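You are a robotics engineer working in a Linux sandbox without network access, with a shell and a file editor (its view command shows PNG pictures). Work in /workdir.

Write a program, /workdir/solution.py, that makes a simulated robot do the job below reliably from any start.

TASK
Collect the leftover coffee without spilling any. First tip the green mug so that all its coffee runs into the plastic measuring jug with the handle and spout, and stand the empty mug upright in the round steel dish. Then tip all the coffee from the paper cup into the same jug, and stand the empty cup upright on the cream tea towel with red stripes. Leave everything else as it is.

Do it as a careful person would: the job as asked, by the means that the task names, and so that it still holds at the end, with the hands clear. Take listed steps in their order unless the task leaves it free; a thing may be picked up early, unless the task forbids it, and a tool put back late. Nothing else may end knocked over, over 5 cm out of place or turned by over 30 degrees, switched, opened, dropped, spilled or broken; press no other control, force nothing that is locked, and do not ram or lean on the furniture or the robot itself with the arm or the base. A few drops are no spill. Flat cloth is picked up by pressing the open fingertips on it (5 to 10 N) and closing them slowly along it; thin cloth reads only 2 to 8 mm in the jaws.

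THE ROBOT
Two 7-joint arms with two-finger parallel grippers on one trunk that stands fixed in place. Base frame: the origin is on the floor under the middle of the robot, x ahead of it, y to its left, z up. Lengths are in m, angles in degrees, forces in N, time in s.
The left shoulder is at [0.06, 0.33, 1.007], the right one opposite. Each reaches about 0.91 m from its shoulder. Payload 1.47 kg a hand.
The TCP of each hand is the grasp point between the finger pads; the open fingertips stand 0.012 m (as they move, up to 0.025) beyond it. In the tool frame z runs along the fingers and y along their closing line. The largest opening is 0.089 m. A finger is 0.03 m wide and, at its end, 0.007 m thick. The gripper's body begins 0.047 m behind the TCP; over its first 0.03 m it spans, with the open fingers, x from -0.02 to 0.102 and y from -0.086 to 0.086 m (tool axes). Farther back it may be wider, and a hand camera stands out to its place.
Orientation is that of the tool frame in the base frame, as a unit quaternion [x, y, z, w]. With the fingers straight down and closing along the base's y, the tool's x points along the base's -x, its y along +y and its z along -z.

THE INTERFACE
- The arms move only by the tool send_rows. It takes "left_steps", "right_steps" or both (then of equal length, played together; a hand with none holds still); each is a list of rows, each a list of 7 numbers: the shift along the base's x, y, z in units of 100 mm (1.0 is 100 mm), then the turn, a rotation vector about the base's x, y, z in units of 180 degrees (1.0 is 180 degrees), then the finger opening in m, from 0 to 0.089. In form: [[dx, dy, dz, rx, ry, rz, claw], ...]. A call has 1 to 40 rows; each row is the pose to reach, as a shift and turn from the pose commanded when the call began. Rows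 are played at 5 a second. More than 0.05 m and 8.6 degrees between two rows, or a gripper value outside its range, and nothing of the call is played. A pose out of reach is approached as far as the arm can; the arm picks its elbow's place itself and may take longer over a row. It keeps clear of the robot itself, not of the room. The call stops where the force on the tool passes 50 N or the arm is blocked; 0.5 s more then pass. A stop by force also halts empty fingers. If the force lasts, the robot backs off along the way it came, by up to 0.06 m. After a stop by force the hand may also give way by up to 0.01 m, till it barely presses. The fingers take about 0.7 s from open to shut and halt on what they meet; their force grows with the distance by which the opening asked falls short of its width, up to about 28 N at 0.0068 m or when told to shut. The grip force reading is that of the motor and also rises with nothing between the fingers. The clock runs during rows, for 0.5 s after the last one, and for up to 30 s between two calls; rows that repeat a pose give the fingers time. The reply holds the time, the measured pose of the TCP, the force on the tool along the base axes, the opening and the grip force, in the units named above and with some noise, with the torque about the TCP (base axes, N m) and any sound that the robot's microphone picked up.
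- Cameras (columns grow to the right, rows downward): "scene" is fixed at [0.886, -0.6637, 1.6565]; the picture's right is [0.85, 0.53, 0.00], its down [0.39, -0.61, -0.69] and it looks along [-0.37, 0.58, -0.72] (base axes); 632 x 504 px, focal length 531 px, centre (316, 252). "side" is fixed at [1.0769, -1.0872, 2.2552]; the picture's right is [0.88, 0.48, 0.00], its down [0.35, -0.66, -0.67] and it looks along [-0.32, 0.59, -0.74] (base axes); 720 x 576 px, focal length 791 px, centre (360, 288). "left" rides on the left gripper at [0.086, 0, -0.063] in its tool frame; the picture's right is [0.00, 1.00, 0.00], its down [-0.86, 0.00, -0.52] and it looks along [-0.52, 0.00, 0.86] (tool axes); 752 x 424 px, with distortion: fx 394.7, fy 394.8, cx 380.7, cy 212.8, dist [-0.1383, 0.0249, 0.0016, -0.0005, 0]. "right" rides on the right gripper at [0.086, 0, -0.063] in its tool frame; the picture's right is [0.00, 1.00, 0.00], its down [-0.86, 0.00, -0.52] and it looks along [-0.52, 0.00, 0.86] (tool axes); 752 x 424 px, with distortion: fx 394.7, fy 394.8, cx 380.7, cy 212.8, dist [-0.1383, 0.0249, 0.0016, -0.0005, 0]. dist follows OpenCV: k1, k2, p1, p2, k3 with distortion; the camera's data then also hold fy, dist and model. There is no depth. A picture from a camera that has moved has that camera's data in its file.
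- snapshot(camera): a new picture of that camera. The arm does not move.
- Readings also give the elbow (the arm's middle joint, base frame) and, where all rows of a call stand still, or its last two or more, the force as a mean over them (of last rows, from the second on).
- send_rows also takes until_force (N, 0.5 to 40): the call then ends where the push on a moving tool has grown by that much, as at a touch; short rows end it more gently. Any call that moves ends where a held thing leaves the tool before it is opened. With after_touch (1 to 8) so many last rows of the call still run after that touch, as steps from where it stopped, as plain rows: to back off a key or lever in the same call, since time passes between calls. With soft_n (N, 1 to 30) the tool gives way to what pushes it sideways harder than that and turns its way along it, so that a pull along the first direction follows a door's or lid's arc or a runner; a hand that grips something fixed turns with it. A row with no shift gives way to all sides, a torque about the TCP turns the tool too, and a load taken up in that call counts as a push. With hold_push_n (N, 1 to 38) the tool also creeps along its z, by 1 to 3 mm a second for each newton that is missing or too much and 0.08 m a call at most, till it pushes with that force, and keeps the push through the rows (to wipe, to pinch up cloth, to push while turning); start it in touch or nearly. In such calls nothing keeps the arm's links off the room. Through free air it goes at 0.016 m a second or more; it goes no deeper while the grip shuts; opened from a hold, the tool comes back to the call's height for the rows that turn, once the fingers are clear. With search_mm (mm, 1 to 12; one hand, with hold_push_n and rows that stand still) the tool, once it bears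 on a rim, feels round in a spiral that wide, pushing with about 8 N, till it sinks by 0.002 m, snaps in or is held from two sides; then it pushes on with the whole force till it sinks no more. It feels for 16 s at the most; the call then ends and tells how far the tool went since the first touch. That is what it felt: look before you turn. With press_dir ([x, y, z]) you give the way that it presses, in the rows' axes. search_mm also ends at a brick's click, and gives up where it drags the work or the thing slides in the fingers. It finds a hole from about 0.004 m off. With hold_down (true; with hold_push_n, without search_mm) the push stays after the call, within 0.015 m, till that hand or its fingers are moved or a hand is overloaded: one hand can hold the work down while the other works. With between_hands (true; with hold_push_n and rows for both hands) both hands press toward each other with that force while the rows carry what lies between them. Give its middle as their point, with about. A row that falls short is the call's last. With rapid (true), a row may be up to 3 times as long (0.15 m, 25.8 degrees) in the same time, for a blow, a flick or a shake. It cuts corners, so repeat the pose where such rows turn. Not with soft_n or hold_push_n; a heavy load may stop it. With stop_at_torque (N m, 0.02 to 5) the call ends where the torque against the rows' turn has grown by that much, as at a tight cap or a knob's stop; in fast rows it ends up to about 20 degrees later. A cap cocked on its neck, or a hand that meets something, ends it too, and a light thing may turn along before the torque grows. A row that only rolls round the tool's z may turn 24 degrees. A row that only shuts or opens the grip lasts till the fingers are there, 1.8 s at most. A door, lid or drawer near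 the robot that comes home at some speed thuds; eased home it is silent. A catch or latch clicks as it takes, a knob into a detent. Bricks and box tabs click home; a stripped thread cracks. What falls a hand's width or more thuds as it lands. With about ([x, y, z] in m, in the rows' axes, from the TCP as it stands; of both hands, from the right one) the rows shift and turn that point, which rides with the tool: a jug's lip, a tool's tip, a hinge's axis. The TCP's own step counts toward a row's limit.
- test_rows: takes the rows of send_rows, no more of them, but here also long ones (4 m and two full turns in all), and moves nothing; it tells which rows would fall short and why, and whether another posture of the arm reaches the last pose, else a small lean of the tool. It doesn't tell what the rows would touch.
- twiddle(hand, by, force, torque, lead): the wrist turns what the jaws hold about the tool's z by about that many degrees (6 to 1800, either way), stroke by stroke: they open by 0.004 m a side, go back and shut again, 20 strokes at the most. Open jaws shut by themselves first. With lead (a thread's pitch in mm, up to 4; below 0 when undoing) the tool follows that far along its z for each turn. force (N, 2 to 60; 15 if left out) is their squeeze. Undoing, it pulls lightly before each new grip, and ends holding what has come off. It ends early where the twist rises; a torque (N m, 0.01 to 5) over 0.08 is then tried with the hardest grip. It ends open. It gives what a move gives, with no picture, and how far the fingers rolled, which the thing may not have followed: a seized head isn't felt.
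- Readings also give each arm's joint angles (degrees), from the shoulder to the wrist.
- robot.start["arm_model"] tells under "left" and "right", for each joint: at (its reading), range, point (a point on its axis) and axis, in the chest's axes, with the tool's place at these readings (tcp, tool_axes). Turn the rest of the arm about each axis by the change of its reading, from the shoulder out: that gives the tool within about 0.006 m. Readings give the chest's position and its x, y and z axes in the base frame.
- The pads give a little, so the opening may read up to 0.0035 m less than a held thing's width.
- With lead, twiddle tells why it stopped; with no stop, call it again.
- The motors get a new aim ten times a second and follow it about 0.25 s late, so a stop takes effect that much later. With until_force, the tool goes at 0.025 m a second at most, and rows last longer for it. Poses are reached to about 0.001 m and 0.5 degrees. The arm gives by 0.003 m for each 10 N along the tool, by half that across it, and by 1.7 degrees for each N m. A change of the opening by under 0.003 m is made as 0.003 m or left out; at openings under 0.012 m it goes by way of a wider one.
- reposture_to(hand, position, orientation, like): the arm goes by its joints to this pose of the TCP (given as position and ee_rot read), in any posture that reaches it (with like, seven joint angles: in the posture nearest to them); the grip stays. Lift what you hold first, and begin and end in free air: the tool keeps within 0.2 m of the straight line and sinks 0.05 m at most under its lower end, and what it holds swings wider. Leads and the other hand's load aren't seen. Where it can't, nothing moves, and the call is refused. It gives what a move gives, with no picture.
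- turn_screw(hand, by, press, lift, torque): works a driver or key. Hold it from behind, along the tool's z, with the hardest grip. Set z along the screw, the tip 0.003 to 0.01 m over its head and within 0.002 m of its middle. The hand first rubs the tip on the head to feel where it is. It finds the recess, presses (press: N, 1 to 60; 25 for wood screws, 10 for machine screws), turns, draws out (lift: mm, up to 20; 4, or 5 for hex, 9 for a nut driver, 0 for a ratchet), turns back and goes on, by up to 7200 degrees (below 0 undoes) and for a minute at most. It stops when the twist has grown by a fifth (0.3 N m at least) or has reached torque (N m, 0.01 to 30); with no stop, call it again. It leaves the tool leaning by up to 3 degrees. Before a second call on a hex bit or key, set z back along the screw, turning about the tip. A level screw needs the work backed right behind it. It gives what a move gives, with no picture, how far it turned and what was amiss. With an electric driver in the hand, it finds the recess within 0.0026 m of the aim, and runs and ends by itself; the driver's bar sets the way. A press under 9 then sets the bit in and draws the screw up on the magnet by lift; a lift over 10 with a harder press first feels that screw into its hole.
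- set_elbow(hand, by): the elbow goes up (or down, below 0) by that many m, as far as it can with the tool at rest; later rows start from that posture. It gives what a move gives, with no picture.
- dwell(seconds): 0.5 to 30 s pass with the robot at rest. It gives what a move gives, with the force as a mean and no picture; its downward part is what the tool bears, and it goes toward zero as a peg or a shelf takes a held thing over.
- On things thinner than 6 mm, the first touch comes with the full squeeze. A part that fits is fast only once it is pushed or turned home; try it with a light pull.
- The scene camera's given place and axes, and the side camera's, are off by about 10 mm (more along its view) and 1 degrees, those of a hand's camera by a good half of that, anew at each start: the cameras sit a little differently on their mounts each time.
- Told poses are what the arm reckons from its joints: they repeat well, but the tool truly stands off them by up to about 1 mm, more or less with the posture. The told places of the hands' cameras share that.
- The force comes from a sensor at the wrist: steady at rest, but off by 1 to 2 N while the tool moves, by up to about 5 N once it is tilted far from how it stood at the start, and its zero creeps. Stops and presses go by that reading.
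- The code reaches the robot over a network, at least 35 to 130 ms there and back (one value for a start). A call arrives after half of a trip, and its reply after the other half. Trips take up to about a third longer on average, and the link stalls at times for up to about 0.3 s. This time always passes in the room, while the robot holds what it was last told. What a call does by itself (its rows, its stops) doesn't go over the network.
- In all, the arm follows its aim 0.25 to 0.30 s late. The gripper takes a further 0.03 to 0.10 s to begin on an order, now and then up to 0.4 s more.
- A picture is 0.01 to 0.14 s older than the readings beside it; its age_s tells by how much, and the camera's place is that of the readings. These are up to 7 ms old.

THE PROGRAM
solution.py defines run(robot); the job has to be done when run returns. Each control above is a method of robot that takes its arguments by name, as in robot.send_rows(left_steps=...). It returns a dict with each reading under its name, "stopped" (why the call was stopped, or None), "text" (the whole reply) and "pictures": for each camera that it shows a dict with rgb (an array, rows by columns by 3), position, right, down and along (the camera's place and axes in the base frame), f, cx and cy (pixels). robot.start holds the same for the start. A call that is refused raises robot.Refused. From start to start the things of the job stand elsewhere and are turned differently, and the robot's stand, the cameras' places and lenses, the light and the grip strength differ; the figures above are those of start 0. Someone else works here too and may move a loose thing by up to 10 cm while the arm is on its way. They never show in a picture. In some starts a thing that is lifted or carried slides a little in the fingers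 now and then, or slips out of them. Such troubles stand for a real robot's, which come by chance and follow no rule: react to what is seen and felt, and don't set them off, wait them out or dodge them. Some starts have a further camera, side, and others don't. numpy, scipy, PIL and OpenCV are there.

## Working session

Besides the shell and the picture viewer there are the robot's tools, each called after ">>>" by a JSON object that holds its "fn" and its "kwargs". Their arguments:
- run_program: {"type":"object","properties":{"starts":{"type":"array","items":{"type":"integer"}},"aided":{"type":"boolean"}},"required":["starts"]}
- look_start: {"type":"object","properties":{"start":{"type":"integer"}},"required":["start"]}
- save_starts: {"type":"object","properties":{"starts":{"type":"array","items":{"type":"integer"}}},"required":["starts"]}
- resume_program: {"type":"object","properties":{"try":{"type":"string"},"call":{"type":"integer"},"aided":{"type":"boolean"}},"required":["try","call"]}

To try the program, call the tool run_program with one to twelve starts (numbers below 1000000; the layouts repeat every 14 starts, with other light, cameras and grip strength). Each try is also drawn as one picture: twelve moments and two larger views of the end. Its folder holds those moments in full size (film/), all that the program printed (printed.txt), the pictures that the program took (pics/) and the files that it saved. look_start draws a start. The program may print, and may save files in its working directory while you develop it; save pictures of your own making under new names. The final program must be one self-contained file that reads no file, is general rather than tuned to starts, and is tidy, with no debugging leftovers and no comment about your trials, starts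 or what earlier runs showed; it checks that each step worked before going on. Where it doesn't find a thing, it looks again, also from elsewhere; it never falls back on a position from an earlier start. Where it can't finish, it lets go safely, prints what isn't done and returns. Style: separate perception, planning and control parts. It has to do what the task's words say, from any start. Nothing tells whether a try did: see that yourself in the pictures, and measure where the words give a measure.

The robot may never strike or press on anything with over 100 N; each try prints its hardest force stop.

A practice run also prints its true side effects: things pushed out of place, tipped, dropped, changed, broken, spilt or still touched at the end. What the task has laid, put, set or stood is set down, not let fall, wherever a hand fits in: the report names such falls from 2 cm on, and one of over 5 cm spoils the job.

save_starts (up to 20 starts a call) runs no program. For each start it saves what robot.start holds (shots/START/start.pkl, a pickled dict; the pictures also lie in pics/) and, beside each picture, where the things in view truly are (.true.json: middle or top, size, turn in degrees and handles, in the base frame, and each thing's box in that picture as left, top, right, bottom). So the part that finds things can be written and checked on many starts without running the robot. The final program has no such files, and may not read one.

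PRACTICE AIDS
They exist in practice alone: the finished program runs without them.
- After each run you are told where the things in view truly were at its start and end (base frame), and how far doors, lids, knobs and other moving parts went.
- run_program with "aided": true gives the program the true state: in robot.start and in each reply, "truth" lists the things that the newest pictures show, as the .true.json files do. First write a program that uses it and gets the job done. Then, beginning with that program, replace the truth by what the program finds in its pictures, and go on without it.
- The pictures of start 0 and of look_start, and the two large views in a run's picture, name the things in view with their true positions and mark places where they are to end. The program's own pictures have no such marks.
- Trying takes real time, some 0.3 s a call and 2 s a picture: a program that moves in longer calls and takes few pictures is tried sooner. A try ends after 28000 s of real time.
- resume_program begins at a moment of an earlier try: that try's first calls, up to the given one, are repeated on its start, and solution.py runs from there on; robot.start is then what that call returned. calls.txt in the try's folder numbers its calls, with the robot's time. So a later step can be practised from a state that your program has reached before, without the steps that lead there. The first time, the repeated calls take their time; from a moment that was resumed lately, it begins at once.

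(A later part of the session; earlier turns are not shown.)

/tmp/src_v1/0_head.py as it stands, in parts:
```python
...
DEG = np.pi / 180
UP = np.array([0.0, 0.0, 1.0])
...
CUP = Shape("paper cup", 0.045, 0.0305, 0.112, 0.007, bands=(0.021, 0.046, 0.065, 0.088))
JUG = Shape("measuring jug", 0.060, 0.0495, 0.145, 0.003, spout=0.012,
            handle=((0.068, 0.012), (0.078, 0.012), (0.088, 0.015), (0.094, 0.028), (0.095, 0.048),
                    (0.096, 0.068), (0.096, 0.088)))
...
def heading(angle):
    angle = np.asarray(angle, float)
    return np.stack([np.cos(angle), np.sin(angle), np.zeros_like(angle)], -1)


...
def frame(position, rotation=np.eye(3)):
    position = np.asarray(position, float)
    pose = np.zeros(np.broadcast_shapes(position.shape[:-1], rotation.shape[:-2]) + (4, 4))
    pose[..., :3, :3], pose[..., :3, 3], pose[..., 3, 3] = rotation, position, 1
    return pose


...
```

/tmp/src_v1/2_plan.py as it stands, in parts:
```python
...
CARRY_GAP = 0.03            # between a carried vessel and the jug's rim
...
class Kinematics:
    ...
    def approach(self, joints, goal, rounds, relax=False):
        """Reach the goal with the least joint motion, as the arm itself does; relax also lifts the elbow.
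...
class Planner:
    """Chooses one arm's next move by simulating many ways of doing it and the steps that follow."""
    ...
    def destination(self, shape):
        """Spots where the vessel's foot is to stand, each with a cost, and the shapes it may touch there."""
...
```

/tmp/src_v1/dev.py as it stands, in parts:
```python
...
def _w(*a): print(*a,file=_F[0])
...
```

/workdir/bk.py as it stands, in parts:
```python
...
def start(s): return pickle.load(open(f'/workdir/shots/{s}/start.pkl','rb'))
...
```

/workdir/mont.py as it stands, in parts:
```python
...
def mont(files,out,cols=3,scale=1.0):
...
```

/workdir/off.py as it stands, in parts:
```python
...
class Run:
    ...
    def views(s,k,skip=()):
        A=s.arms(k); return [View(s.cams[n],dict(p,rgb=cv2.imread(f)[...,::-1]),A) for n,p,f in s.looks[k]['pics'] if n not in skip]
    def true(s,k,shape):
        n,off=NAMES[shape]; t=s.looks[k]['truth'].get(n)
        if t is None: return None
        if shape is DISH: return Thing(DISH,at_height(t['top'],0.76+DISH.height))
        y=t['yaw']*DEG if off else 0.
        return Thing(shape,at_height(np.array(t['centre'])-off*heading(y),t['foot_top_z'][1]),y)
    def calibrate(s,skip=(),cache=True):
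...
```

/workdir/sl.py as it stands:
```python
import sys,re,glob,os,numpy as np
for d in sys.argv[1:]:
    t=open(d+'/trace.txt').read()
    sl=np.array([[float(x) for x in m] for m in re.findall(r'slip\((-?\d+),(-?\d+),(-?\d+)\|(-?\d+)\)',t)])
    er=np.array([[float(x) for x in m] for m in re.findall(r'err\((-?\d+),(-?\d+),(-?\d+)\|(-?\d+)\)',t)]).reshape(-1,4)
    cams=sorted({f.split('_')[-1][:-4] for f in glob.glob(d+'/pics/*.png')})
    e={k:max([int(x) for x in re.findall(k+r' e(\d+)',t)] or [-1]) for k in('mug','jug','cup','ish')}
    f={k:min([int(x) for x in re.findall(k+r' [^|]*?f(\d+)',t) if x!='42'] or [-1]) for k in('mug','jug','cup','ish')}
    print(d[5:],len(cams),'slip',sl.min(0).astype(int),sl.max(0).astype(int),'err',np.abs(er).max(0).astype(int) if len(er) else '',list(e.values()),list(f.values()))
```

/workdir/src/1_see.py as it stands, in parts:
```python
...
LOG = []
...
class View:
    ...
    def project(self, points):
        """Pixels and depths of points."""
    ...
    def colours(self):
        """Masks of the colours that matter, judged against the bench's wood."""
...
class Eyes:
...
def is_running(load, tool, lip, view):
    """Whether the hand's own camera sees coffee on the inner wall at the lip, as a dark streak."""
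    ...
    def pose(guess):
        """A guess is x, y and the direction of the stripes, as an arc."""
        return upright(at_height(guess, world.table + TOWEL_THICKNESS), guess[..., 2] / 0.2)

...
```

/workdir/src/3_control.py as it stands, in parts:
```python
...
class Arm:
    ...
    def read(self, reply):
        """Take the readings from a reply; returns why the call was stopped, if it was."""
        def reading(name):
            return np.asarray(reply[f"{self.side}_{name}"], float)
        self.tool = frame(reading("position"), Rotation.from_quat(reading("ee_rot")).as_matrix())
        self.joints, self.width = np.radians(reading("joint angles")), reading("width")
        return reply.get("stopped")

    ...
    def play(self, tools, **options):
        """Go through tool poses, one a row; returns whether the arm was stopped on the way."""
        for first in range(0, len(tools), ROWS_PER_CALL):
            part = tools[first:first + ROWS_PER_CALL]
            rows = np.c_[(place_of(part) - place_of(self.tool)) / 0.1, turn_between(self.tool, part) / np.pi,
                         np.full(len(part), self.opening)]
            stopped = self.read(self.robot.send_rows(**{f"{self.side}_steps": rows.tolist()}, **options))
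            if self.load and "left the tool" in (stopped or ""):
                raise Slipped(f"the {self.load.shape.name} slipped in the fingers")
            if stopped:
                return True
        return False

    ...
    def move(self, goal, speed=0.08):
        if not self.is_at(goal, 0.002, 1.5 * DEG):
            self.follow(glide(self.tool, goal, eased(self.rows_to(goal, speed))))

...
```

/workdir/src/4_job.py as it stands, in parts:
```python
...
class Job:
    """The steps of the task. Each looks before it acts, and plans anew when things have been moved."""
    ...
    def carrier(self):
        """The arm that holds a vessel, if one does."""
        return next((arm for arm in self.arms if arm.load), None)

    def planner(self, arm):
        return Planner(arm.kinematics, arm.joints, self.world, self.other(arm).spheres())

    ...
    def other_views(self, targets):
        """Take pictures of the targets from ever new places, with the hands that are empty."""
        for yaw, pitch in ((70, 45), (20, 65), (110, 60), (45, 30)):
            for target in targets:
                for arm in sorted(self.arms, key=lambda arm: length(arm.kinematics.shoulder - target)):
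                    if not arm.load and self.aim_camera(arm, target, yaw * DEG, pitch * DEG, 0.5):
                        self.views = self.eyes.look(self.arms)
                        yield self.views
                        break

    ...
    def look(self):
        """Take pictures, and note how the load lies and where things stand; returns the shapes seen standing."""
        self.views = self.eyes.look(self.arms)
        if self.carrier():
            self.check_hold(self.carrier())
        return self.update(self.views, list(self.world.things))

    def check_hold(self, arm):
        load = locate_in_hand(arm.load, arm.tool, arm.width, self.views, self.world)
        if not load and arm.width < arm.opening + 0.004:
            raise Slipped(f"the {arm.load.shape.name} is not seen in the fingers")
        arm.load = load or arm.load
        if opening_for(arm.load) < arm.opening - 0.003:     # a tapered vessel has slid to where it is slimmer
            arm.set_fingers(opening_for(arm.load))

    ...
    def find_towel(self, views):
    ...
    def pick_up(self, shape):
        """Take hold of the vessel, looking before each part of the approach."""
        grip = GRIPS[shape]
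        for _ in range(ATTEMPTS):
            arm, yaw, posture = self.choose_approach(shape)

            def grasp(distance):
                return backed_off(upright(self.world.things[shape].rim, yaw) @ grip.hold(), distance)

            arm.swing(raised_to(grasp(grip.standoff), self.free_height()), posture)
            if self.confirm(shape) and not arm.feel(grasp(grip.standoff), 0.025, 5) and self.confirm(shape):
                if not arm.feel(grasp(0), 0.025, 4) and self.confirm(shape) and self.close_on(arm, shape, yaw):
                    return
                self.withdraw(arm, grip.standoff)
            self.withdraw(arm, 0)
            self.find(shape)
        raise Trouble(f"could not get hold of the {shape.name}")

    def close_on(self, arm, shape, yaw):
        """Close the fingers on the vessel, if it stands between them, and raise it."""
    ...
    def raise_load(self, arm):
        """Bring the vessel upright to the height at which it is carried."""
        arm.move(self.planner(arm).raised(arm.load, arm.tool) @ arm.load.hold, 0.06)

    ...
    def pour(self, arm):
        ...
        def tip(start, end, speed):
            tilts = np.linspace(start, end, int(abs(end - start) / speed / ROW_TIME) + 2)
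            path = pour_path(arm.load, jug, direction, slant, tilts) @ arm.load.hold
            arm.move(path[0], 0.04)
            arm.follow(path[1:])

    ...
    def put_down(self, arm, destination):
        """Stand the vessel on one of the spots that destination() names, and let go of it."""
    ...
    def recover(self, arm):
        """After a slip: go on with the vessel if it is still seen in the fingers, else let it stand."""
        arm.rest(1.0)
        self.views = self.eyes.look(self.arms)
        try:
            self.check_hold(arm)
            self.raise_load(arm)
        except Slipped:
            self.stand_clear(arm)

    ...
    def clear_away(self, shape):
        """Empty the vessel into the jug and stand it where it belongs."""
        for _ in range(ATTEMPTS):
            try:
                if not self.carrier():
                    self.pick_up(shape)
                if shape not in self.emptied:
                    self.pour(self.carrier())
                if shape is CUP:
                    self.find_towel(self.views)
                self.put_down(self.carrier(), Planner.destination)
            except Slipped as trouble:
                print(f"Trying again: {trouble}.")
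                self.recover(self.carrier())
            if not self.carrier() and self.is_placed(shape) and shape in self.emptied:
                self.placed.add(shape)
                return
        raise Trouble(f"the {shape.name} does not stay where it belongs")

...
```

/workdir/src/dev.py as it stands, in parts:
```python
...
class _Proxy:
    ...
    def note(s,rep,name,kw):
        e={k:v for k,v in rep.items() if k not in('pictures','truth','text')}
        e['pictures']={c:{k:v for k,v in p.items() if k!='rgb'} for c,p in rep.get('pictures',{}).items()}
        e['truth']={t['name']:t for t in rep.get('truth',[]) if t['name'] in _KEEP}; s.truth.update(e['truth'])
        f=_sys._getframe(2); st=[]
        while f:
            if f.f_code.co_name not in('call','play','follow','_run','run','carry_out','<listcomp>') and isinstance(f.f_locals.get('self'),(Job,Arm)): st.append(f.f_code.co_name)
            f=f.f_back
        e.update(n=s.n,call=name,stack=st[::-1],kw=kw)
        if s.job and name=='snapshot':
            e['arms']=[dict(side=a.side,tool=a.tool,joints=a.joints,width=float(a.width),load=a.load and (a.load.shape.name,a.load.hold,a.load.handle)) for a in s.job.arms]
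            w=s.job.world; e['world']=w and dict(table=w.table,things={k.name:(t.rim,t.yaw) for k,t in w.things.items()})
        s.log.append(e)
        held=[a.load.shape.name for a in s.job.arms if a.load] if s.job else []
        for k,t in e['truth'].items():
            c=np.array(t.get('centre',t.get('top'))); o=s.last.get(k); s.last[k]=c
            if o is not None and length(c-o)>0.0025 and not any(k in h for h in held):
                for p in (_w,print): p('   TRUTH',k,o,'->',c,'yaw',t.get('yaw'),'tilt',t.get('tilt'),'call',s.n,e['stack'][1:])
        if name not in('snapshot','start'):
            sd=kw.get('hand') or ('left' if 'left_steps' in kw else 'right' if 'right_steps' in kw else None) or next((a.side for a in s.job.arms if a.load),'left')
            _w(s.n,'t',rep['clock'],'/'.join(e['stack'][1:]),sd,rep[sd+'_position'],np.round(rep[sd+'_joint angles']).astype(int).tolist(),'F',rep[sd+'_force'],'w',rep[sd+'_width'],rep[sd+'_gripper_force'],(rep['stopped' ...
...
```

```bash
cd /workdir; python3 - <<'E'
def sub(f,a,b):
    t=open(f).read(); assert t.count(a)==1,(f,a,t.count(a)); open(f,'w').write(t.replace(a,b))
J='src/4_job.py'
sub(J,'''                if not self.carrier():
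                    self.pick_up(shape)
                if shape not in self.emptied:
                    self.pour(self.carrier())
                if shape is CUP:
                    self.find_towel(self.views)
                self.put_down(self.carrier(), Planner.destination)
''','''                arm = self.carrier() or self.pick_up(shape)
                if shape not in self.emptied:
                    self.pour(arm)
                if shape is CUP:
                    self.find_towel(self.views)
                self.put_down(arm, lambda: self.planner(arm).destination(shape))
''')
sub(J,'''and self.close_on(arm, shape, yaw):
                    return
''','''and self.close_on(arm, shape, yaw):
                    return arm
''')
sub(J,'''"""Take hold of the vessel, looking before each part of the approach."""''','''"""Take hold of the vessel, looking before each part of the approach; returns the arm that has it."""''')
sub(J,'''            self.check_hold(arm)
            self.raise_load(arm)
        except Slipped:''','''            self.check_hold(arm)
            arm.move(frame(CARRY_GAP * UP) @ arm.tool, 0.04)
            self.raise_load(arm)
        except Slipped:''')
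E
cat > src/faults.py <<'E'

# ---------------------------------------------------------------- practice faults
import inspect as _in
_run2=run
def _stack(): 
    f=_sys._getframe(1); out=[]
    while f: out.append(f.f_code.co_name); f=f.f_back
    return out
class _Hide:
    """robot with faults"""
    def __init__(s,r,cfg):
        s.r=r; s.Refused=r.Refused; s.cfg=cfg; s.start=dict(r.start); s.count={}
        if cfg.get('noside'): s.start['pictures']={k:v for k,v in r.start['pictures'].items() if k!='side'}
    def __getattr__(s,name):
        def call(**kw):
            st=_stack()
            if name=='send_rows':
                key='left_steps' if 'left_steps' in kw else 'right_steps'
                for tag,(need,nth,kind) in s.cfg.get('events',{}).items():
                    if all(n in st for n in need):
                        s.count[tag]=s.count.get(tag,0)+1
                        if s.count[tag]==nth:
                            print('FAULT',tag); _w('FAULT',tag); rows=kw[key]
                            if kind=='drop':
                                c=rows[0][6]; s.r.send_rows(**{key:[[0]*6+[0.089]]*4})
                                kw[key]=[r[:6]+[0.089 if i<len(rows)-4 else c] for i,r in enumerate(rows)]
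                            if kind=='alarm':
                                kw[key]=rows[:len(rows)*2//3]; rep=dict(s.r.send_rows(**kw)); rep['stopped']='a held thing left the tool'; return rep
                            if kind=='refuse': raise s.Refused('injected')
            return getattr(s.r,name)(**kw)
        return call
def run(robot):
    global locate,LOOK_TILTS
    seed=int(robot.start['pictures']['scene']['rgb'].sum())%100000; rng=np.random.default_rng(seed)
    y=[t for t in robot.start['truth'] if t['name']=='mug'][0]['yaw']
    cfg=min(SCEN.items(),key=lambda kv:abs(kv[0]-y))[1]; print('CFG',cfg)
    real=locate; fake={}; n={}; blind={}
    def loc(shape,views,world,anywhere=False):
        st=_stack(); k=shape.name[-3:].strip()
        if k in cfg.get('blind',{}):
            need,times=cfg['blind'][k]
            if need in st and blind.get(k,0)<times: blind[k]=blind.get(k,0)+1; print('BLIND',k); return None
        if k in cfg.get('move',{}) and fake.get(k)!='done':
            need,nth,ang,dist=cfg['move'][k]
            if all(x in st for x in need): n[k]=n.get(k,0)+1
            if n.get(k,0)>=nth:
                fake[k]='done'; r=real(shape,views,world,anywhere); print('MOVED',k,world.things[shape].rim,'->',r and r.rim); return r
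            if k not in fake:
                t=real(shape,views,world,anywhere)
                fake[k]=replace(t,rim=t.rim+dist*heading(ang*DEG),yaw=t.yaw+rng.uniform(-.5,.5)*bool(shape.handle))
            return fake[k]
        return real(shape,views,world,anywhere)
    locate=loc; tilts=LOOK_TILTS; look=Job.look
    if cfg.get('stream'):
        LOOK_TILTS=tuple(np.array([30,55,70,80,90])*DEG); tip=Job.tip_out
        def tip_out(self,arm,direction,slant):
            def look2(self):
                r=look(self); v=next(v for v in self.views if v.camera.name==arm.side)
                x=is_running(arm.load,arm.tool,slant,v); print('STREAM',arm.load.shape.name,round(np.degrees(np.arccos(arm.load.pose(arm.tool)[2,2]))),x,LOG[-1]); return r
            Job.look=look2
            try: return tip(self,arm,direction,slant)
            finally: Job.look=look
        Job.tip_out=tip_out
    try: _run2(_Hide(robot,cfg))
    finally:
        locate=real; LOOK_TILTS=tilts
        if cfg.get('stream'): Job.tip_out=tip
E
cat > src/scen.py <<'E'
SCEN={
 # layout 3
 82:dict(noside=1,move=dict(mug=(['pick_up','confirm'],1,100,.09),jug=(['tip_out'],1,200,.09),ish=(['put_down','confirm'],1,-60,.07),cup=(['pick_up','confirm'],5,180,.06))),
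 # layout 9
 -13:dict(noside=1,stream=1),
 # layout 10
 -133:dict(noside=1,events=dict(drop=(['close_on','raise_load'],1,'drop'),alarm=(['put_down','carry','follow'],2,'alarm'))),
 # layout 12
 -156:dict(noside=1,blind=dict(jug=('pour',3),cup=('survey',2)),events=dict(refuse=(['tip_out'],9,'refuse'))),
}
E
cat > mk.sh <<'E'
#!/bin/bash
cd /workdir
P="src/0_head.py src/1_see.py src/2_plan.py src/3_control.py src/4_job.py"
case $1 in
 dev) cat $P src/dev.py > solution.py;;
 faults) cat $P src/dev.py src/faults.py src/scen.py > solution.py;;
 final) cat $P | grep -v '^ *LOG' > solution.py;;
esac
python3 -m py_compile solution.py && wc -l solution.py
E
grep -c "tip_out" runs/008_start12/trace.txt; grep "tip_out" runs/008_start12/trace.txt | cut -c1-60; ./mk.sh faults
```

```text
13
49 t 85.5 pour/tip_out left [0.4265, -0.0017, 1.0037] [3, -6
54 t 87.8 pour/tip_out/move left [0.425, -0.0021, 1.0047] [3
55 t 91.0 pour/tip_out left [0.432, -0.0035, 0.9952] [3, 14,
60 t 98.8 pour/tip_out left [0.4664, -0.0132, 0.9913] [11, 7
61 t 101.9 pour/tip_out/has_run_dry/rest left [0.4664, -0.01
66 t 110.2 pour/tip_out left [0.4316, -0.0031, 1.0092] [14, 
127 t 202.4 pour/tip_out right [0.4118, -0.0518, 0.9922] [47
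132 t 205.5 pour/tip_out/move right [0.4113, -0.0491, 0.9914
133 t 208.8 pour/tip_out right [0.4107, -0.0503, 0.9828] [46
138 t 211.7 pour/tip_out/move right [0.4107, -0.0525, 0.9839
139 t 217.9 pour/tip_out right [0.4432, -0.0327, 0.9849] [49
140 t 221.0 pour/tip_out/has_run_dry/rest right [0.4434, -0.
145 t 229.6 pour/tip_out right [0.4272, -0.0427, 0.9979] [49
1606 solution.py
```

>>> {"fn": "run_program", "kwargs": {"starts": [143,149,150,152], "aided": true}}

```text
start 143: the program ran to its end; ended at 268 s after 177 calls; force stops 0; side effects: none; picture: runs/010_start143/film.png
truly, at the start (base frame, m): mug middle [0.414, 0.223, 0.807], turned 82.0 degrees; measuring jug middle [0.509, -0.059, 0.832], turned 11.0 degrees; parts dish top [0.453, 0.541, 0.774], turned 60.0 degrees; paper cup middle [0.561, -0.473, 0.816], turned -67.0 degrees; striped linen tea towel middle [0.841, 0.05, 0.761], its own corners [[0.631, 0.355, 0.761], [0.634, -0.245, 0.761], [1.056, -0.249, 0.761], [1.054, 0.351, 0.762]], 100% lying open
truly, at the end (base frame, m): mug middle [0.449, 0.552, 0.821], turned 115.0 degrees; measuring jug middle [0.509, -0.059, 0.832], turned 11.0 degrees; parts dish top [0.453, 0.541, 0.774], turned 60.0 degrees; paper cup middle [0.767, 0.051, 0.817], turned -18.0 degrees; striped linen tea towel middle [0.841, 0.05, 0.761], its own corners [[0.631, 0.355, 0.761], [0.634, -0.245, 0.761], [1.056, -0.249, 0.761], [1.054, 0.351, 0.762]], 100% lying open; lifting lever middle [0.91, 0.368, 0.851], turned to -0.0 degrees (shut 0.0, open 38.0); tare key middle [0.676, 0.416, 0.777], slid to -0.0 (shut 0.0, open 0.002); gauge zero key middle [0.897, 0.425, 0.908], slid to -0.0 (shut 0.0, open 0.002); gauge power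 key middle [0.897, 0.445, 0.908], slid to -0.0 (shut 0.0, open 0.002)
truly, parts that move: tare key slides from 0 (shut) to 2 (open) mm: -0 at the start, -0 to -0 on the way, -0 at the end; scale power key slides from 0 (shut) to 2 (open) mm: -0 at the start, -0 to -0 on the way, -0 at the end; gauge zero key slides from 0 (shut) to 2 (open) mm: -0 at the start, -0 to -0 on the way, -0 at the end; gauge power key slides from 0 (shut) to 2 (open) mm: -0 at the start, -0 to -0 on the way, -0 at the end; fob light button slides from 0 (shut) to 2 (open) mm: -0 at the start, -0 to -0 on the way, -0 at the end; carabiner gate turns from 0 (shut) to 32 (open) degrees: -0 at the start, -0 to -0 on the way, -0 at the end; orange pen thumb slider slides from 0 (shut) to 8 (open) mm: 0 at the start, 0 to 0 on the way, 0 at the end; white pen thumb slider slides from 0 (shut) to 8 (open) mm: 0 at the start, 0 to 0 on the way, 0 at the end
CFG {'noside': 1, 'move': {'mug': (['pick_up', 'confirm'], 1, 100, 0.09), 'jug': (['tip_out'], 1, 200, 0.09), 'ish': (['put_down', 'confirm'], 1, -60, 0.07), 'cup': (['pick_up', 'confirm'], 5, 180, 0.06)}}
MOVED mug [0.3956 0.2924 0.8553] -> [0.4119 0.2044 0.8553]
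MOVED jug [ 0.4106 -0.0946  0.9053] -> [ 0.4956 -0.0626  0.9053]
MOVED ish [0.4888 0.4796 0.8023] -> [0.4531 0.5409 0.8023]
MOVED cup [ 0.5002 -0.4745  0.8723] -> [ 0.5602 -0.4731  0.8723]
Done.
cpu 84 s, calls 177, clock 267

start 149: the program ran to its end; ended at 257 s after 167 calls; force stops 0; side effects: none; picture: runs/010_start149/film.png
truly, at the start (base frame, m): mug middle [0.382, 0.148, 0.807], turned -13.0 degrees; measuring jug middle [0.416, -0.152, 0.832], turned -9.0 degrees; parts dish top [0.414, 0.441, 0.774], turned 23.0 degrees; paper cup middle [0.507, -0.505, 0.816], turned 164.0 degrees; striped linen tea towel middle [0.791, 0.05, 0.761], its own corners [[0.581, 0.355, 0.761], [0.584, -0.245, 0.761], [1.006, -0.249, 0.761], [1.004, 0.351, 0.762]], 100% lying open
truly, at the end (base frame, m): mug middle [0.421, 0.446, 0.821], turned 68.0 degrees; measuring jug middle [0.416, -0.152, 0.832], turned -9.0 degrees; parts dish top [0.414, 0.441, 0.774], turned 23.0 degrees; paper cup middle [0.717, 0.056, 0.817], turned -137.0 degrees; striped linen tea towel middle [0.791, 0.05, 0.761], its own corners [[0.581, 0.355, 0.761], [0.584, -0.245, 0.761], [1.006, -0.249, 0.761], [1.004, 0.351, 0.762]], 100% lying open; white slider pen middle [0.69, -0.346, 0.769], turned -92.0 degrees; blue slider pen middle [0.716, -0.35, 0.769], turned -87.0 degrees; steel carabiner middle [0.619, -0.329, 0.767], turned -82.0 degrees; carabiner gate middle [0.606, -0.33, 0.767], turned to -0.0 degrees (shut 0.0, open 32.0); orange slider pen middle [0.663, -0.352, 0.769], turned -86.0 degrees; steel parts dish middle [0.414, 0.441, 0.781], turned 23.0 degrees; turntable key middle [0.766, -0.368, 0.777], slid to -0.0 (shut 0.0, open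 0.002); turntable platter middle [0.848, -0.368, 0.792], turned to -0.0 degrees (shut 0.0, open 360.0); show case lid middle [1.077, -0.02, 0.79], turned to -0.0 degrees (shut 0.0, open 100.0); capsule cap middle [0.62, -0.397, 0.802], turned -90.0 degrees; display turntable middle [0.837, -0.368, 0.774], turned -90.0 degrees
truly, parts that move: tare key slides from 0 (shut) to 2 (open) mm: -0 at the start, -0 to -0 on the way, -0 at the end; scale power key slides from 0 (shut) to 2 (open) mm: -0 at the start, -0 to -0 on the way, -0 at the end; gauge zero key slides from 0 (shut) to 2 (open) mm: -0 at the start, -0 to -0 on the way, -0 at the end; gauge power key slides from 0 (shut) to 2 (open) mm: -0 at the start, -0 to -0 on the way, -0 at the end; contact arm turns from 0 (shut) to 78 (open) degrees: -0 at the start, -0 to -0 on the way, -0 at the end; lifting lever turns from 0 (shut) to 38 (open) degrees: -0 at the start, -0 to -0 on the way, -0 at the end; fob light button slides from 0 (shut) to 2 (open) mm: -0 at the start, -0 to -0 on the way, -0 at the end; carabiner gate turns from 0 (shut) to 32 (open) degrees: -0 at the start, -0 to -0 on the way, -0 at the end
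CFG {'noside': 1, 'stream': 1}
STREAM green mug 1 False -0.3337307
STREAM green mug 29 False -0.10411453
STREAM green mug 57 False -0.48442912
STREAM green mug 67 True -1.6620955
STREAM green mug 81 True -1.3063109
STREAM green mug 90 True -2.6250975
STREAM green mug 110 False 0.11776543
   TRUTH mug [0.421 0.452 0.823] -> [0.421 0.446 0.821] yaw 68.0 tilt 0 call 84 ['put_down', 'stand_clear', 'release', 'set_fingers']
STREAM paper cup 0 False 0.48143625
STREAM paper cup 30 False 0.24869967
STREAM paper cup 55 False -4.7683716e-07
STREAM paper cup 71 True -2.3626401
STREAM paper cup 80 True -2.2398827
STREAM paper cup 89 False -0.0052375793
STREAM paper cup 110 False 0.1017828
Done.
cpu 75 s, calls 167, clock 255

start 150: the program ran to its end; ended at 307 s after 194 calls; force stops 0; side effects: none; picture: runs/010_start150/film.png
truly, at the start (base frame, m): mug middle [0.51, 0.17, 0.807], turned -133.0 degrees; measuring jug middle [0.524, -0.113, 0.832], turned -82.0 degrees; parts dish top [0.505, 0.509, 0.774], turned 108.0 degrees; paper cup middle [0.421, -0.359, 0.816], turned 53.0 degrees; striped linen tea towel middle [0.841, 0.05, 0.761], its own corners [[0.631, 0.355, 0.761], [0.634, -0.245, 0.761], [1.057, -0.248, 0.761], [1.053, 0.351, 0.762]], 100% lying open
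truly, at the end (base frame, m): mug middle [0.508, 0.496, 0.821], turned -90.0 degrees; measuring jug middle [0.524, -0.113, 0.832], turned -82.0 degrees; parts dish top [0.505, 0.509, 0.774], turned 108.0 degrees; paper cup middle [0.715, -0.013, 0.817], turned 41.0 degrees; striped linen tea towel middle [0.841, 0.05, 0.761], its own corners [[0.631, 0.355, 0.761], [0.634, -0.245, 0.761], [1.057, -0.248, 0.761], [1.053, 0.351, 0.762]], 100% lying open; tare key middle [0.676, 0.416, 0.777], slid to -0.0 (shut 0.0, open 0.002); gauge zero key middle [0.897, 0.425, 0.908], slid to -0.0 (shut 0.0, open 0.002); scale power key middle [0.68, 0.484, 0.777], slid to -0.0 (shut 0.0, open 0.002); pocket scale middle [0.722, 0.448, 0.769], turned -93.0 degrees; gauge power key middle [0.897, 0.445, 0.908], slid to -0.0 (shut 0.0, open 0.002); steel carabiner middle [0.669, -0.329, 0.767], turned -82.0 degrees; carabiner gate middle [0.656, -0.33, 0.767], turned to -0.0 degrees (shut 0.0, open 32.0); white slider pen middle [0.74, -0.346, 0.769], turned -92.0 degrees; orange slider pen middle [0.713, -0.352, 0.769], turned -86.0 degrees; white pen thumb slider middle [0.74, -0.356, 0.776], slid to 0.0 (shut 0.0, open 0.008); blue slider pen middle [0.766, -0.35, 0.769], turned -87.0 degrees
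truly, parts that move: tare key slides from 0 (shut) to 2 (open) mm: -0 at the start, -0 to -0 on the way, -0 at the end; scale power key slides from 0 (shut) to 2 (open) mm: -0 at the start, -0 to -0 on the way, -0 at the end; gauge zero key slides from 0 (shut) to 2 (open) mm: -0 at the start, -0 to -0 on the way, -0 at the end; gauge power key slides from 0 (shut) to 2 (open) mm: -0 at the start, -0 to -0 on the way, -0 at the end; fob light button slides from 0 (shut) to 2 (open) mm: -0 at the start, -0 to -0 on the way, -0 at the end; carabiner gate turns from 0 (shut) to 32 (open) degrees: -0 at the start, -0 to -0 on the way, -0 at the end; orange pen thumb slider slides from 0 (shut) to 8 (open) mm: 0 at the start, 0 to 0 on the way, 0 at the end; white pen thumb slider slides from 0 (shut) to 8 (open) mm: 0 at the start, 0 to 0 on the way, 0 at the end
CFG {'noside': 1, 'events': {'drop': (['close_on', 'raise_load'], 1, 'drop'), 'alarm': (['put_down', 'carry', 'follow'], 2, 'alarm')}}
FAULT drop
Trying again: the green mug is not seen in the fingers.
Trying again: the paper cup slipped in the fingers.
FAULT alarm
Trying again: the paper cup slipped in the fingers.
Done.
cpu 86 s, calls 193, clock 305

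start 152: the program ran to its end; ended at 240 s after 144 calls; force stops 0; side effects: none; picture: runs/010_start152/film.png
truly, at the start (base frame, m): mug middle [0.489, 0.128, 0.807], turned -156.0 degrees; measuring jug middle [0.48, -0.035, 0.832], turned -90.0 degrees; parts dish top [0.474, 0.476, 0.774], turned 85.0 degrees; paper cup middle [0.366, -0.436, 0.816], turned -103.0 degrees; striped linen tea towel middle [0.791, 0.1, 0.761], its own corners [[0.581, 0.405, 0.761], [0.584, -0.195, 0.761], [1.006, -0.199, 0.761], [1.004, 0.401, 0.762]], 100% lying open
truly, at the end (base frame, m): mug middle [0.475, 0.463, 0.821], turned -95.0 degrees; measuring jug middle [0.48, -0.035, 0.832], turned -90.0 degrees; parts dish top [0.474, 0.476, 0.774], turned 85.0 degrees; paper cup middle [0.365, -0.436, 0.816], turned -109.0 degrees; striped linen tea towel middle [0.791, 0.1, 0.761], its own corners [[0.581, 0.405, 0.761], [0.584, -0.195, 0.761], [1.006, -0.199, 0.761], [1.004, 0.401, 0.762]], 100% lying open; capsule cap middle [0.62, -0.347, 0.802], turned -90.0 degrees; pill capsule middle [0.62, -0.347, 0.782], turned -90.0 degrees; fob light button middle [0.626, -0.394, 0.773], slid to -0.0 (shut 0.0, open 0.002); yellow fob light middle [0.617, -0.389, 0.768], turned -29.0 degrees; carabiner gate middle [0.606, -0.28, 0.767], turned to -0.0 degrees (shut 0.0, open 32.0); steel carabiner middle [0.619, -0.279, 0.767], turned -82.0 degrees; orange pen thumb slider middle [0.664, -0.312, 0.776], slid to 0.0 (shut 0.0, open 0.008); steel parts dish middle [0.474, 0.476, 0.781], turned 85.0 degrees; felt tray middle [0.665, -0.332, 0.768], turned -90.0 degrees; orange slider pen middle [0.663, -0.302, 0.769], turned -86.0 degrees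; white pen thumb slider middle [0.69, -0.306, 0.776], slid to 0.0 (shut 0.0, open 0.008)
truly, parts that move: tare key slides from 0 (shut) to 2 (open) mm: -0 at the start, -0 to -0 on the way, -0 at the end; scale power key slides from 0 (shut) to 2 (open) mm: -0 at the start, -0 to -0 on the way, -0 at the end; gauge zero key slides from 0 (shut) to 2 (open) mm: -0 at the start, -0 to -0 on the way, -0 at the end; gauge power key slides from 0 (shut) to 2 (open) mm: -0 at the start, -0 to -0 on the way, -0 at the end; lifting lever turns from 0 (shut) to 38 (open) degrees: -0 at the start, -0 to -0 on the way, -0 at the end; fob light button slides from 0 (shut) to 2 (open) mm: -0 at the start, -0 to -0 on the way, -0 at the end; carabiner gate turns from 0 (shut) to 32 (open) degrees: -0 at the start, -0 to -0 on the way, -0 at the end; orange pen thumb slider slides from 0 (shut) to 8 (open) mm: 0 at the start, 0 to 0 on the way, 0 at the end
CFG {'noside': 1, 'blind': {'jug': ('pour', 3), 'cup': ('survey', 2)}, 'events': {'refuse': (['tip_out'], 9, 'refuse')}}
BLIND cup
BLIND cup
BLIND jug
BLIND jug
BLIND jug
FAULT refuse
REFUSED send_rows injected
Stopped: injected.
Not done: empty the paper cup into the jug; stand the paper cup on the towel.
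cpu 65 s, calls 144, clock 240
```

```bash
cd /workdir; cut -c1-230 runs/010_start150/trace.txt | sed 's/\[[-0-9, ]*\] F/F/' | awk '/pick_up.* right/{f=1} f' | tail -62; python3 sl.py runs/010*
```

```text
91 t 166.8 put_down/carry left [0.5055, 0.5073, 1.0111] F [-1.3, -2.6, -2.8] w 0.0775 27.9  
      fits 65 66 53 63 | jug e1 y72 f66 | cup e2 f70 | ish e5 f63 | HELD slip(6,1,-9|2) | err(-0,4,1|-1)
95 t 170.9 put_down/move left [0.5071, 0.5007, 0.9008] F [-1.0, -2.2, -2.9] w 0.0775 27.8  
      fits 66 66 53 63 | jug e1 y72 f66 | cup e2 f70 | ish e1 f63 | HELD slip(4,1,-13|7) | err(-0,5,2|0)
99 t 173.3 put_down/touch_down/move left [0.5069, 0.5064, 0.8889] F [-1.2, -2.2, -2.9] w 0.0775 27.9  
100 t 177.5 put_down/touch_down/feel left [0.5072, 0.5067, 0.8613] F [-1.0, -2.3, -2.4] w 0.0775 27.7 stopped in row 17 (left hand): the force on the tool changed by as muc 
      fits 60 66 53 64 | jug e1 y72 f66 | cup e2 f70 | ish e1 f64 | mug e2 y-12 f42
104 t 180.5 put_down/stand_clear/release/set_fingers left [0.5074, 0.5068, 0.8614] F [-1.1, -2.1, -0.1] w 0.0888 0.1  
105 t 183.2 put_down/stand_clear/withdraw/move left [0.5065, 0.4625, 0.9158] F [-1.0, -2.1, 0.0] w 0.0888 0.1  
106 t 185.5 put_down/stand_clear/withdraw/move left [0.5069, 0.4626, 1.0206] F [-0.8, -1.9, 0.1] w 0.0888 0.1  
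      fits 66 53 69 79 | jug e1 y72 f66 | cup e2 f70 | ish e1 f69 | mug e1 y-3 f79
110 t 192.0 pick_up/choose_approach/aim_camera/swing left [0.5233, 0.2138, 1.0728] F [4.0, 1.7, -0.3] w 0.0888 0.1  
111 t 198.6 pick_up/swing right [0.435, -0.4436, 1.0195] F [0.9, -0.5, -0.4] w 0.0888 0.1  
      fits 70 73 63 64 | jug e2 y72 f70 | cup e2 f73 | ish e3 f63 | mug e5 y-3 f64
115 t 207.8 pick_up/feel right [0.4366, -0.4437, 0.8425] F [0.7, -0.2, -0.6] w 0.0888 0.1  
      fits 70 66 53 68 | jug e2 y72 f70 | cup e1 f66 | ish e3 f63 | mug e4 y-3 f68
119 t 213.0 pick_up/feel right [0.4227, -0.3661, 0.8219] F [0.5, -0.4, -0.4] w 0.0888 0.0  
      fits 69 65 54 68 | jug e1 y72 f69 | cup e1 f65 | ish e3 f63 | mug e3 y-3 f68
123 t 216.9 pick_up/close_on/set_fingers right [0.4229, -0.3668, 0.8217] F [0.5, -0.5, 0.0] w 0.0689 10.1  
124 t 217.7 pick_up/close_on/move right [0.4227, -0.3669, 0.8248] F [0.6, -0.3, -1.5] w 0.0707 9.2 stopped in row 3 (right hand): the held thing left the tool; the comma 
125 t 219.3 recover/rest right [0.4226, -0.3668, 0.8247] F [0.7, -0.3, -1.6] w 0.0689 4.0  
      fits 53 | jug e1 y72 f69 | ish e3 f63 | mug e3 y-3 f68 | HELD slip(2,-1,-1|0) | err(-1,-2,0|0)
129 t 222.0 recover/move right [0.4234, -0.3667, 0.8544] F [0.5, 0.0, -1.6] w 0.0689 5.4  
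130 t 225.3 recover/raise_load/move right [0.4229, -0.367, 0.9981] F [0.7, -0.2, -1.5] w 0.0689 4.5  
      fits 58 67 63 64 | jug e2 y72 f67 | ish e4 f63 | mug e8 y-3 f64 | HELD slip(0,-0,-1|-2) | err(-3,-0,0|2)
134 t 230.0 pour/carry/raise_load/move right [0.4231, -0.3657, 0.998] F [0.4, -0.4, -1.6] w 0.0689 4.7  
135 t 234.3 pour/carry right [0.4861, -0.1446, 0.998] F [0.3, -0.2, -1.3] w 0.0689 4.5  
      fits 56 63 36 59 | jug e3 y72 f63 | ish e4 f63 | mug e8 y-3 f64 | HELD slip(1,0,-2|-0) | err(-2,-0,0|0)
139 t 236.6 pour/tip_out/move right [0.4881, -0.1472, 0.9977] F [0.2, -0.2, -1.5] w 0.0689 4.8  
140 t 240.5 pour/tip_out right [0.476, -0.1591, 0.9919] F [0.1, 0.2, -1.2] w 0.0689 5.0  
      fits 65 64 11 18 | jug e2 y72 f64 | ish e4 f63 | mug e8 y-3 f64 | HELD slip(2,-0,-1|0) | err(-2,-1,1|-0)
144 t 245.1 pour/tip_out right [0.4731, -0.1599, 0.9831] F [0.0, 0.0, -1.0] w 0.0691 5.1  
      fits 68 63 13 7 | jug e2 y72 f63 | ish e4 f63 | mug e8 y-3 f64 | HELD slip(2,-0,-3|0) | err(-2,-1,-1|-0)
148 t 252.7 pour/tip_out right [0.501, -0.1328, 0.9834] F [-0.6, -0.1, -0.2] w 0.0691 3.9  
149 t 255.8 pour/tip_out/has_run_dry/rest right [0.501, -0.133, 0.9839] F [-0.2, 0.0, 0.0] w 0.0691 4.5  
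      fits 56 62 53 68 9 | jug e2 y72 f62 | ish e4 f63 | mug e4 y-3 f68 | HELD slip(4,1,-2|3) | err(-1,3,-2|2)
153 t 258.1 pour/tip_out/move right [0.5025, -0.1353, 0.987] F [-0.1, 0.0, 0.4] w 0.0691 5.0  
154 t 265.0 pour/tip_out right [0.4891, -0.149, 0.9976] F [0.2, -0.1, -0.4] w 0.0691 4.5  
      fits 20 | jug e2 y72 f62 | ish e4 f63 | mug e4 y-3 f68 | HELD slip(4,1,-2|3) | err(-1,2,-2|-4)
155 t 266.9 find_towel/other_views/aim_camera/swing left [0.6266, 0.3406, 1.0645] F [3.2, 1.9, -0.4] w 0.0888 0.0  
      fits 85 | jug e2 y72 f62 | ish e4 f63 | mug e4 y-3 f68 | HELD slip(4,1,-2|3) | err(-1,2,-1|-4)
      fits 52 65 35 55 | jug e2 y-62 f65 | ish e4 f63 | mug e4 y-3 f68 | HELD slip(3,2,-1|2) | err(-2,3,-0|-3)
FAULT alarm
162 t 274.4 put_down/carry right [0.7035, -0.0554, 0.9978] F [0.6, -0.2, -0.3] w 0.0689 3.9 a held thing left the tool 
163 t 276.0 recover/rest right [0.7034, -0.0551, 0.9977] F [0.7, -0.1, -0.5] w 0.0691 4.2  
      fits 52 | jug e2 y-62 f65 | ish e4 f63 | mug e4 y-3 f68 | HELD slip(3,2,-1|2) | err(-2,2,-1|-4)
167 t 278.6 recover/move right [0.7033, -0.0548, 1.0278] F [0.5, 0.0, -0.7] w 0.0691 4.2  
168 t 280.1 recover/raise_load/move right [0.7038, -0.0554, 0.9975] F [0.7, 0.1, -0.5] w 0.0689 4.1  
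      fits 68 | jug e2 y-62 f65 | ish e4 f63 | mug e4 y-3 f68 | HELD slip(3,2,-1|2) | err(-2,2,-1|-4)
      fits 53 64 43 55 | jug e3 y-2 f64 | ish e4 f63 | mug e4 y-3 f68 | HELD slip(4,2,-1|3) | err(-2,2,-2|-3)
172 t 284.4 put_down/carry right [0.7161, -0.025, 0.9987] F [0.5, 0.0, -0.8] w 0.0691 3.9  
      fits 53 67 50 64 | jug e3 y-2 f67 | ish e4 f63 | mug e1 y-3 f64 | HELD slip(4,1,-1|2) | err(-2,2,-0|-3)
176 t 288.9 put_down/move right [0.7164, -0.0252, 0.8697] F [0.7, -0.2, -0.6] w 0.0691 4.3  
      fits 56 61 57 60 | jug e3 y-2 f67 | ish e4 f63 | mug e1 y-3 f64 | HELD slip(3,1,-1|1) | err(-2,2,-0|-3)
180 t 291.4 put_down/touch_down/move right [0.717, -0.0246, 0.8546] F [0.7, 0.1, -0.4] w 0.0691 4.0  
181 t 295.9 put_down/touch_down/feel right [0.7159, -0.0245, 0.8214] F [0.7, -0.2, -0.3] w 0.0689 3.7  
      fits 57 59 52 69 | jug e3 y-2 f67 | ish e4 f63 | mug e4 y-3 f69 | cup e2 f42
185 t 299.1 put_down/stand_clear/release/set_fingers right [0.7161, -0.0246, 0.8218] F [0.6, -0.2, -0.2] w 0.0888 0.1  
186 t 302.1 put_down/stand_clear/withdraw/move right [0.7168, -0.1015, 0.8442] F [0.8, 0.1, -0.7] w 0.0888 0.1  
187 t 305.2 put_down/stand_clear/withdraw/move right [0.7171, -0.1018, 1.0195] F [0.6, -0.4, -0.6] w 0.0888 0.1  
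      fits 61 42 64 68 78 | jug e3 y-2 f67 | ish e4 f63 | mug e2 y-3 f64 | cup e2 f68
      fits 62 42 64 69 | jug e3 y-2 f62 | ish e4 f63 | mug e2 y-3 f64 | cup e2 f69
010_start143 4 slip [ -1  -1 -12  -3] [4 2 0 3] err [2 3 2 3] [90, 90, 61, 71] [65, 62, 65, 56]
010_start149 4 slip [ 0  0 -2 -3] [3 1 1 4] err [3 1 2 3] [6, 1, 1, 3] [64, 61, 62, 62]
010_start150 4 slip [ -1  -1 -13  -4] [6 2 1 7] err [  3   5 175   4] [8, 3, 2, 5] [64, 62, 65, 62]
010_start152 4 slip [-1 -1 -2 -3] [2 2 0 3] err [2 2 2 4] [5, 2, 2, 2] [63, 64, 63, 64]
```

```bash
cd /workdir; cat mont.py; head -c 1500 runs/010_start150/trace.txt | sed 's/\[[-0-9, ]*\] F/F/'; for s in 143 149 150 152; do grep -o 'jug e[0-9]* y[-0-9]*' runs/010_start$s/trace.txt | sed 's/.* y//' | uniq -c | tr -s ' \n' ' '; echo; done; ls runs/010_start150/pics | head -20 | tr '\n' ' '
```

```text
import cv2, numpy as np, sys
def mont(files,out,cols=3,scale=1.0):
    ims=[cv2.imread(f) if isinstance(f,str) else f for f in files]
    ims=[cv2.resize(i,None,fx=scale,fy=scale,interpolation=cv2.INTER_AREA if scale<1 else cv2.INTER_CUBIC) for i in ims]
    h=max(i.shape[0] for i in ims); w=max(i.shape[1] for i in ims)
    rows=(len(ims)+cols-1)//cols
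    M=np.zeros((rows*h,cols*w,3),np.uint8)
    for k,i in enumerate(ims):
        M[k//cols*h:k//cols*h+i.shape[0],k%cols*w:k%cols*w+i.shape[1]]=i
    cv2.imwrite(out,M)
if __name__=='__main__':
    mont(sys.argv[4:],sys.argv[1],int(sys.argv[2]),float(sys.argv[3]))
1 t 5.7 aim_camera/swing left [0.3337, 0.5052, 1.1497] F [1.7, 1.7, 0.0] w 0.0888 0.0  
2 t 9.5 aim_camera/swing right [0.3334, -0.5048, 1.149] F [0.6, -0.9, -0.5] w 0.0888 0.1  
6 t 12.0 aim_camera/swing left [0.4803, 0.4256, 1.0613] F [3.4, 2.1, -0.3] w 0.0888 0.0  
7 t 14.7 aim_camera/swing right [0.4792, -0.4267, 1.062] F [1.0, -0.4, -0.7] w 0.0888 0.1  
      fits 76 68 79 65 | mug e1 y0 f76 | jug e1 y70 f68 | cup e1 f79 | ish e1 f65
      fits 79 73 74 63 93 | mug e3 y0 f79 | jug e1 y70 f73 | cup e2 f74 | ish e2 f63
14 t 49.7 pick_up/choose_approach/aim_camera/swing right [0.5222, -0.4109, 1.0728] F [0.9, -0.3, -0.5] w 0.0888 0.1  
15 t 57.7 pick_up/swing left [0.4968, 0.1357, 1.0197] F [-1.5, -1.9, 0.5] w 0.0888 0.0  
      fits 79 66 52 64 | mug e1 y0 f79 | jug e2 y70 f66 | cup e2 f74 | ish e2 f64
19 t 65.1 pick_up/feel left [0.4961, 0.1378, 0.8821] F [-1.3, -2.0, 0.3] w 0.0888 0.0  
      fits 76 66 53 46 | mug e1 y0 f76 | jug e2 y70 f66 | cup e2 f74 | ish e2 f64
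23 t 69.7 pick_up/feel left [0.5202, 0.1817, 0.8332] F [-1.1, -2.2, 0.4] w 0.0888 0.1  
      fits 66 67 53 34 | mug e1 y0 f66 | jug e2 y70 f67 | cup e2 f74 | ish e2 f64
27 t 72.5 pick_up/close_on/set_fingers left [0.5201, 0.1813, 0.8336] [30, 19, 6, 122 9 12 1 4 31 0 
 38 0 
 13 70 21 72 3 -62 6 -2 
 30 0 
000_left.json 000_left.png 000_right.json 000_right.png 000_scene.json 000_scene.png 000_side.json 000_side.png 004_scene.json 004_scene.png 005_right.json 005_right.png 006_left.json 006_left.png 010_scene.json 010_scene.png 011_right.json 011_right.png 012_left.json 012_left.png 
```

```bash
cd /workdir; cat > t_jh.py <<'E'
from off import *
def crop(v,t,s=150):
    p,d=v.project(t.rim[None]-0.04*UP); p=p[0]; r=0.13*v.focal[0]/d[0]
    M=np.array([[s/r,0,s-p[0]*s/r],[0,s/r,s-p[1]*s/r]]); 
    im=cv2.warpAffine(v.rgb[...,::-1].copy(),M,(2*s,2*s),flags=cv2.INTER_CUBIC)
    pale=cv2.warpAffine(v.colours['pale'],M,(2*s,2*s)); wood=cv2.warpAffine(v.colours['wood'],M,(2*s,2*s))
    return im,(np.dstack([pale,pale,np.maximum(pale,wood*.6)])*255).astype(np.uint8)
R=Run(sys.argv[1]); R.calibrate(skip=('side',),cache=False)
V=R.views(0,('side',))+R.views(1,('side',))+R.views(2,('side',)); t=R.true(2,JUG)
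c=[crop(v,t,100) for v in V if v.project(t.rim[None])[1][0]>0.05]
mont([x[0] for x in c]+[x[1] for x in c],'v/jh.png',len(c))
E
python3 t_jh.py runs/010_start150
```

```text
runs/010_start150 z 0.827 0.7586 0.7599 t 1.5 7.3 scene [-1.3 -3.3  4.8  0.5 -0.7 -0.1] right [ 7.2  4.2 -3.6  0.1 -0.2 -0.2] left [ 2.2 -2.3  5.5 -0.5 -0.5 -0.1]
    pairs 1-0:60 2-0:74 2-1:58 3-1:58 3-2:51 4-0:62 4-1:60 4-2:54 4-3:60 5-0:86 5-1:74 5-2:52 5-3:83 5-4:58 6-1:60 6-2:59 6-4:65 6-5:90 7-0:52 7-1:75 7-2:60 7-3:54 7-4:50 7-5:48 7-6:55 8-0:63 8-1:78 8-2:52 8-3:67 8-4:50 8-5:63 8-6:54 8-7:49
```

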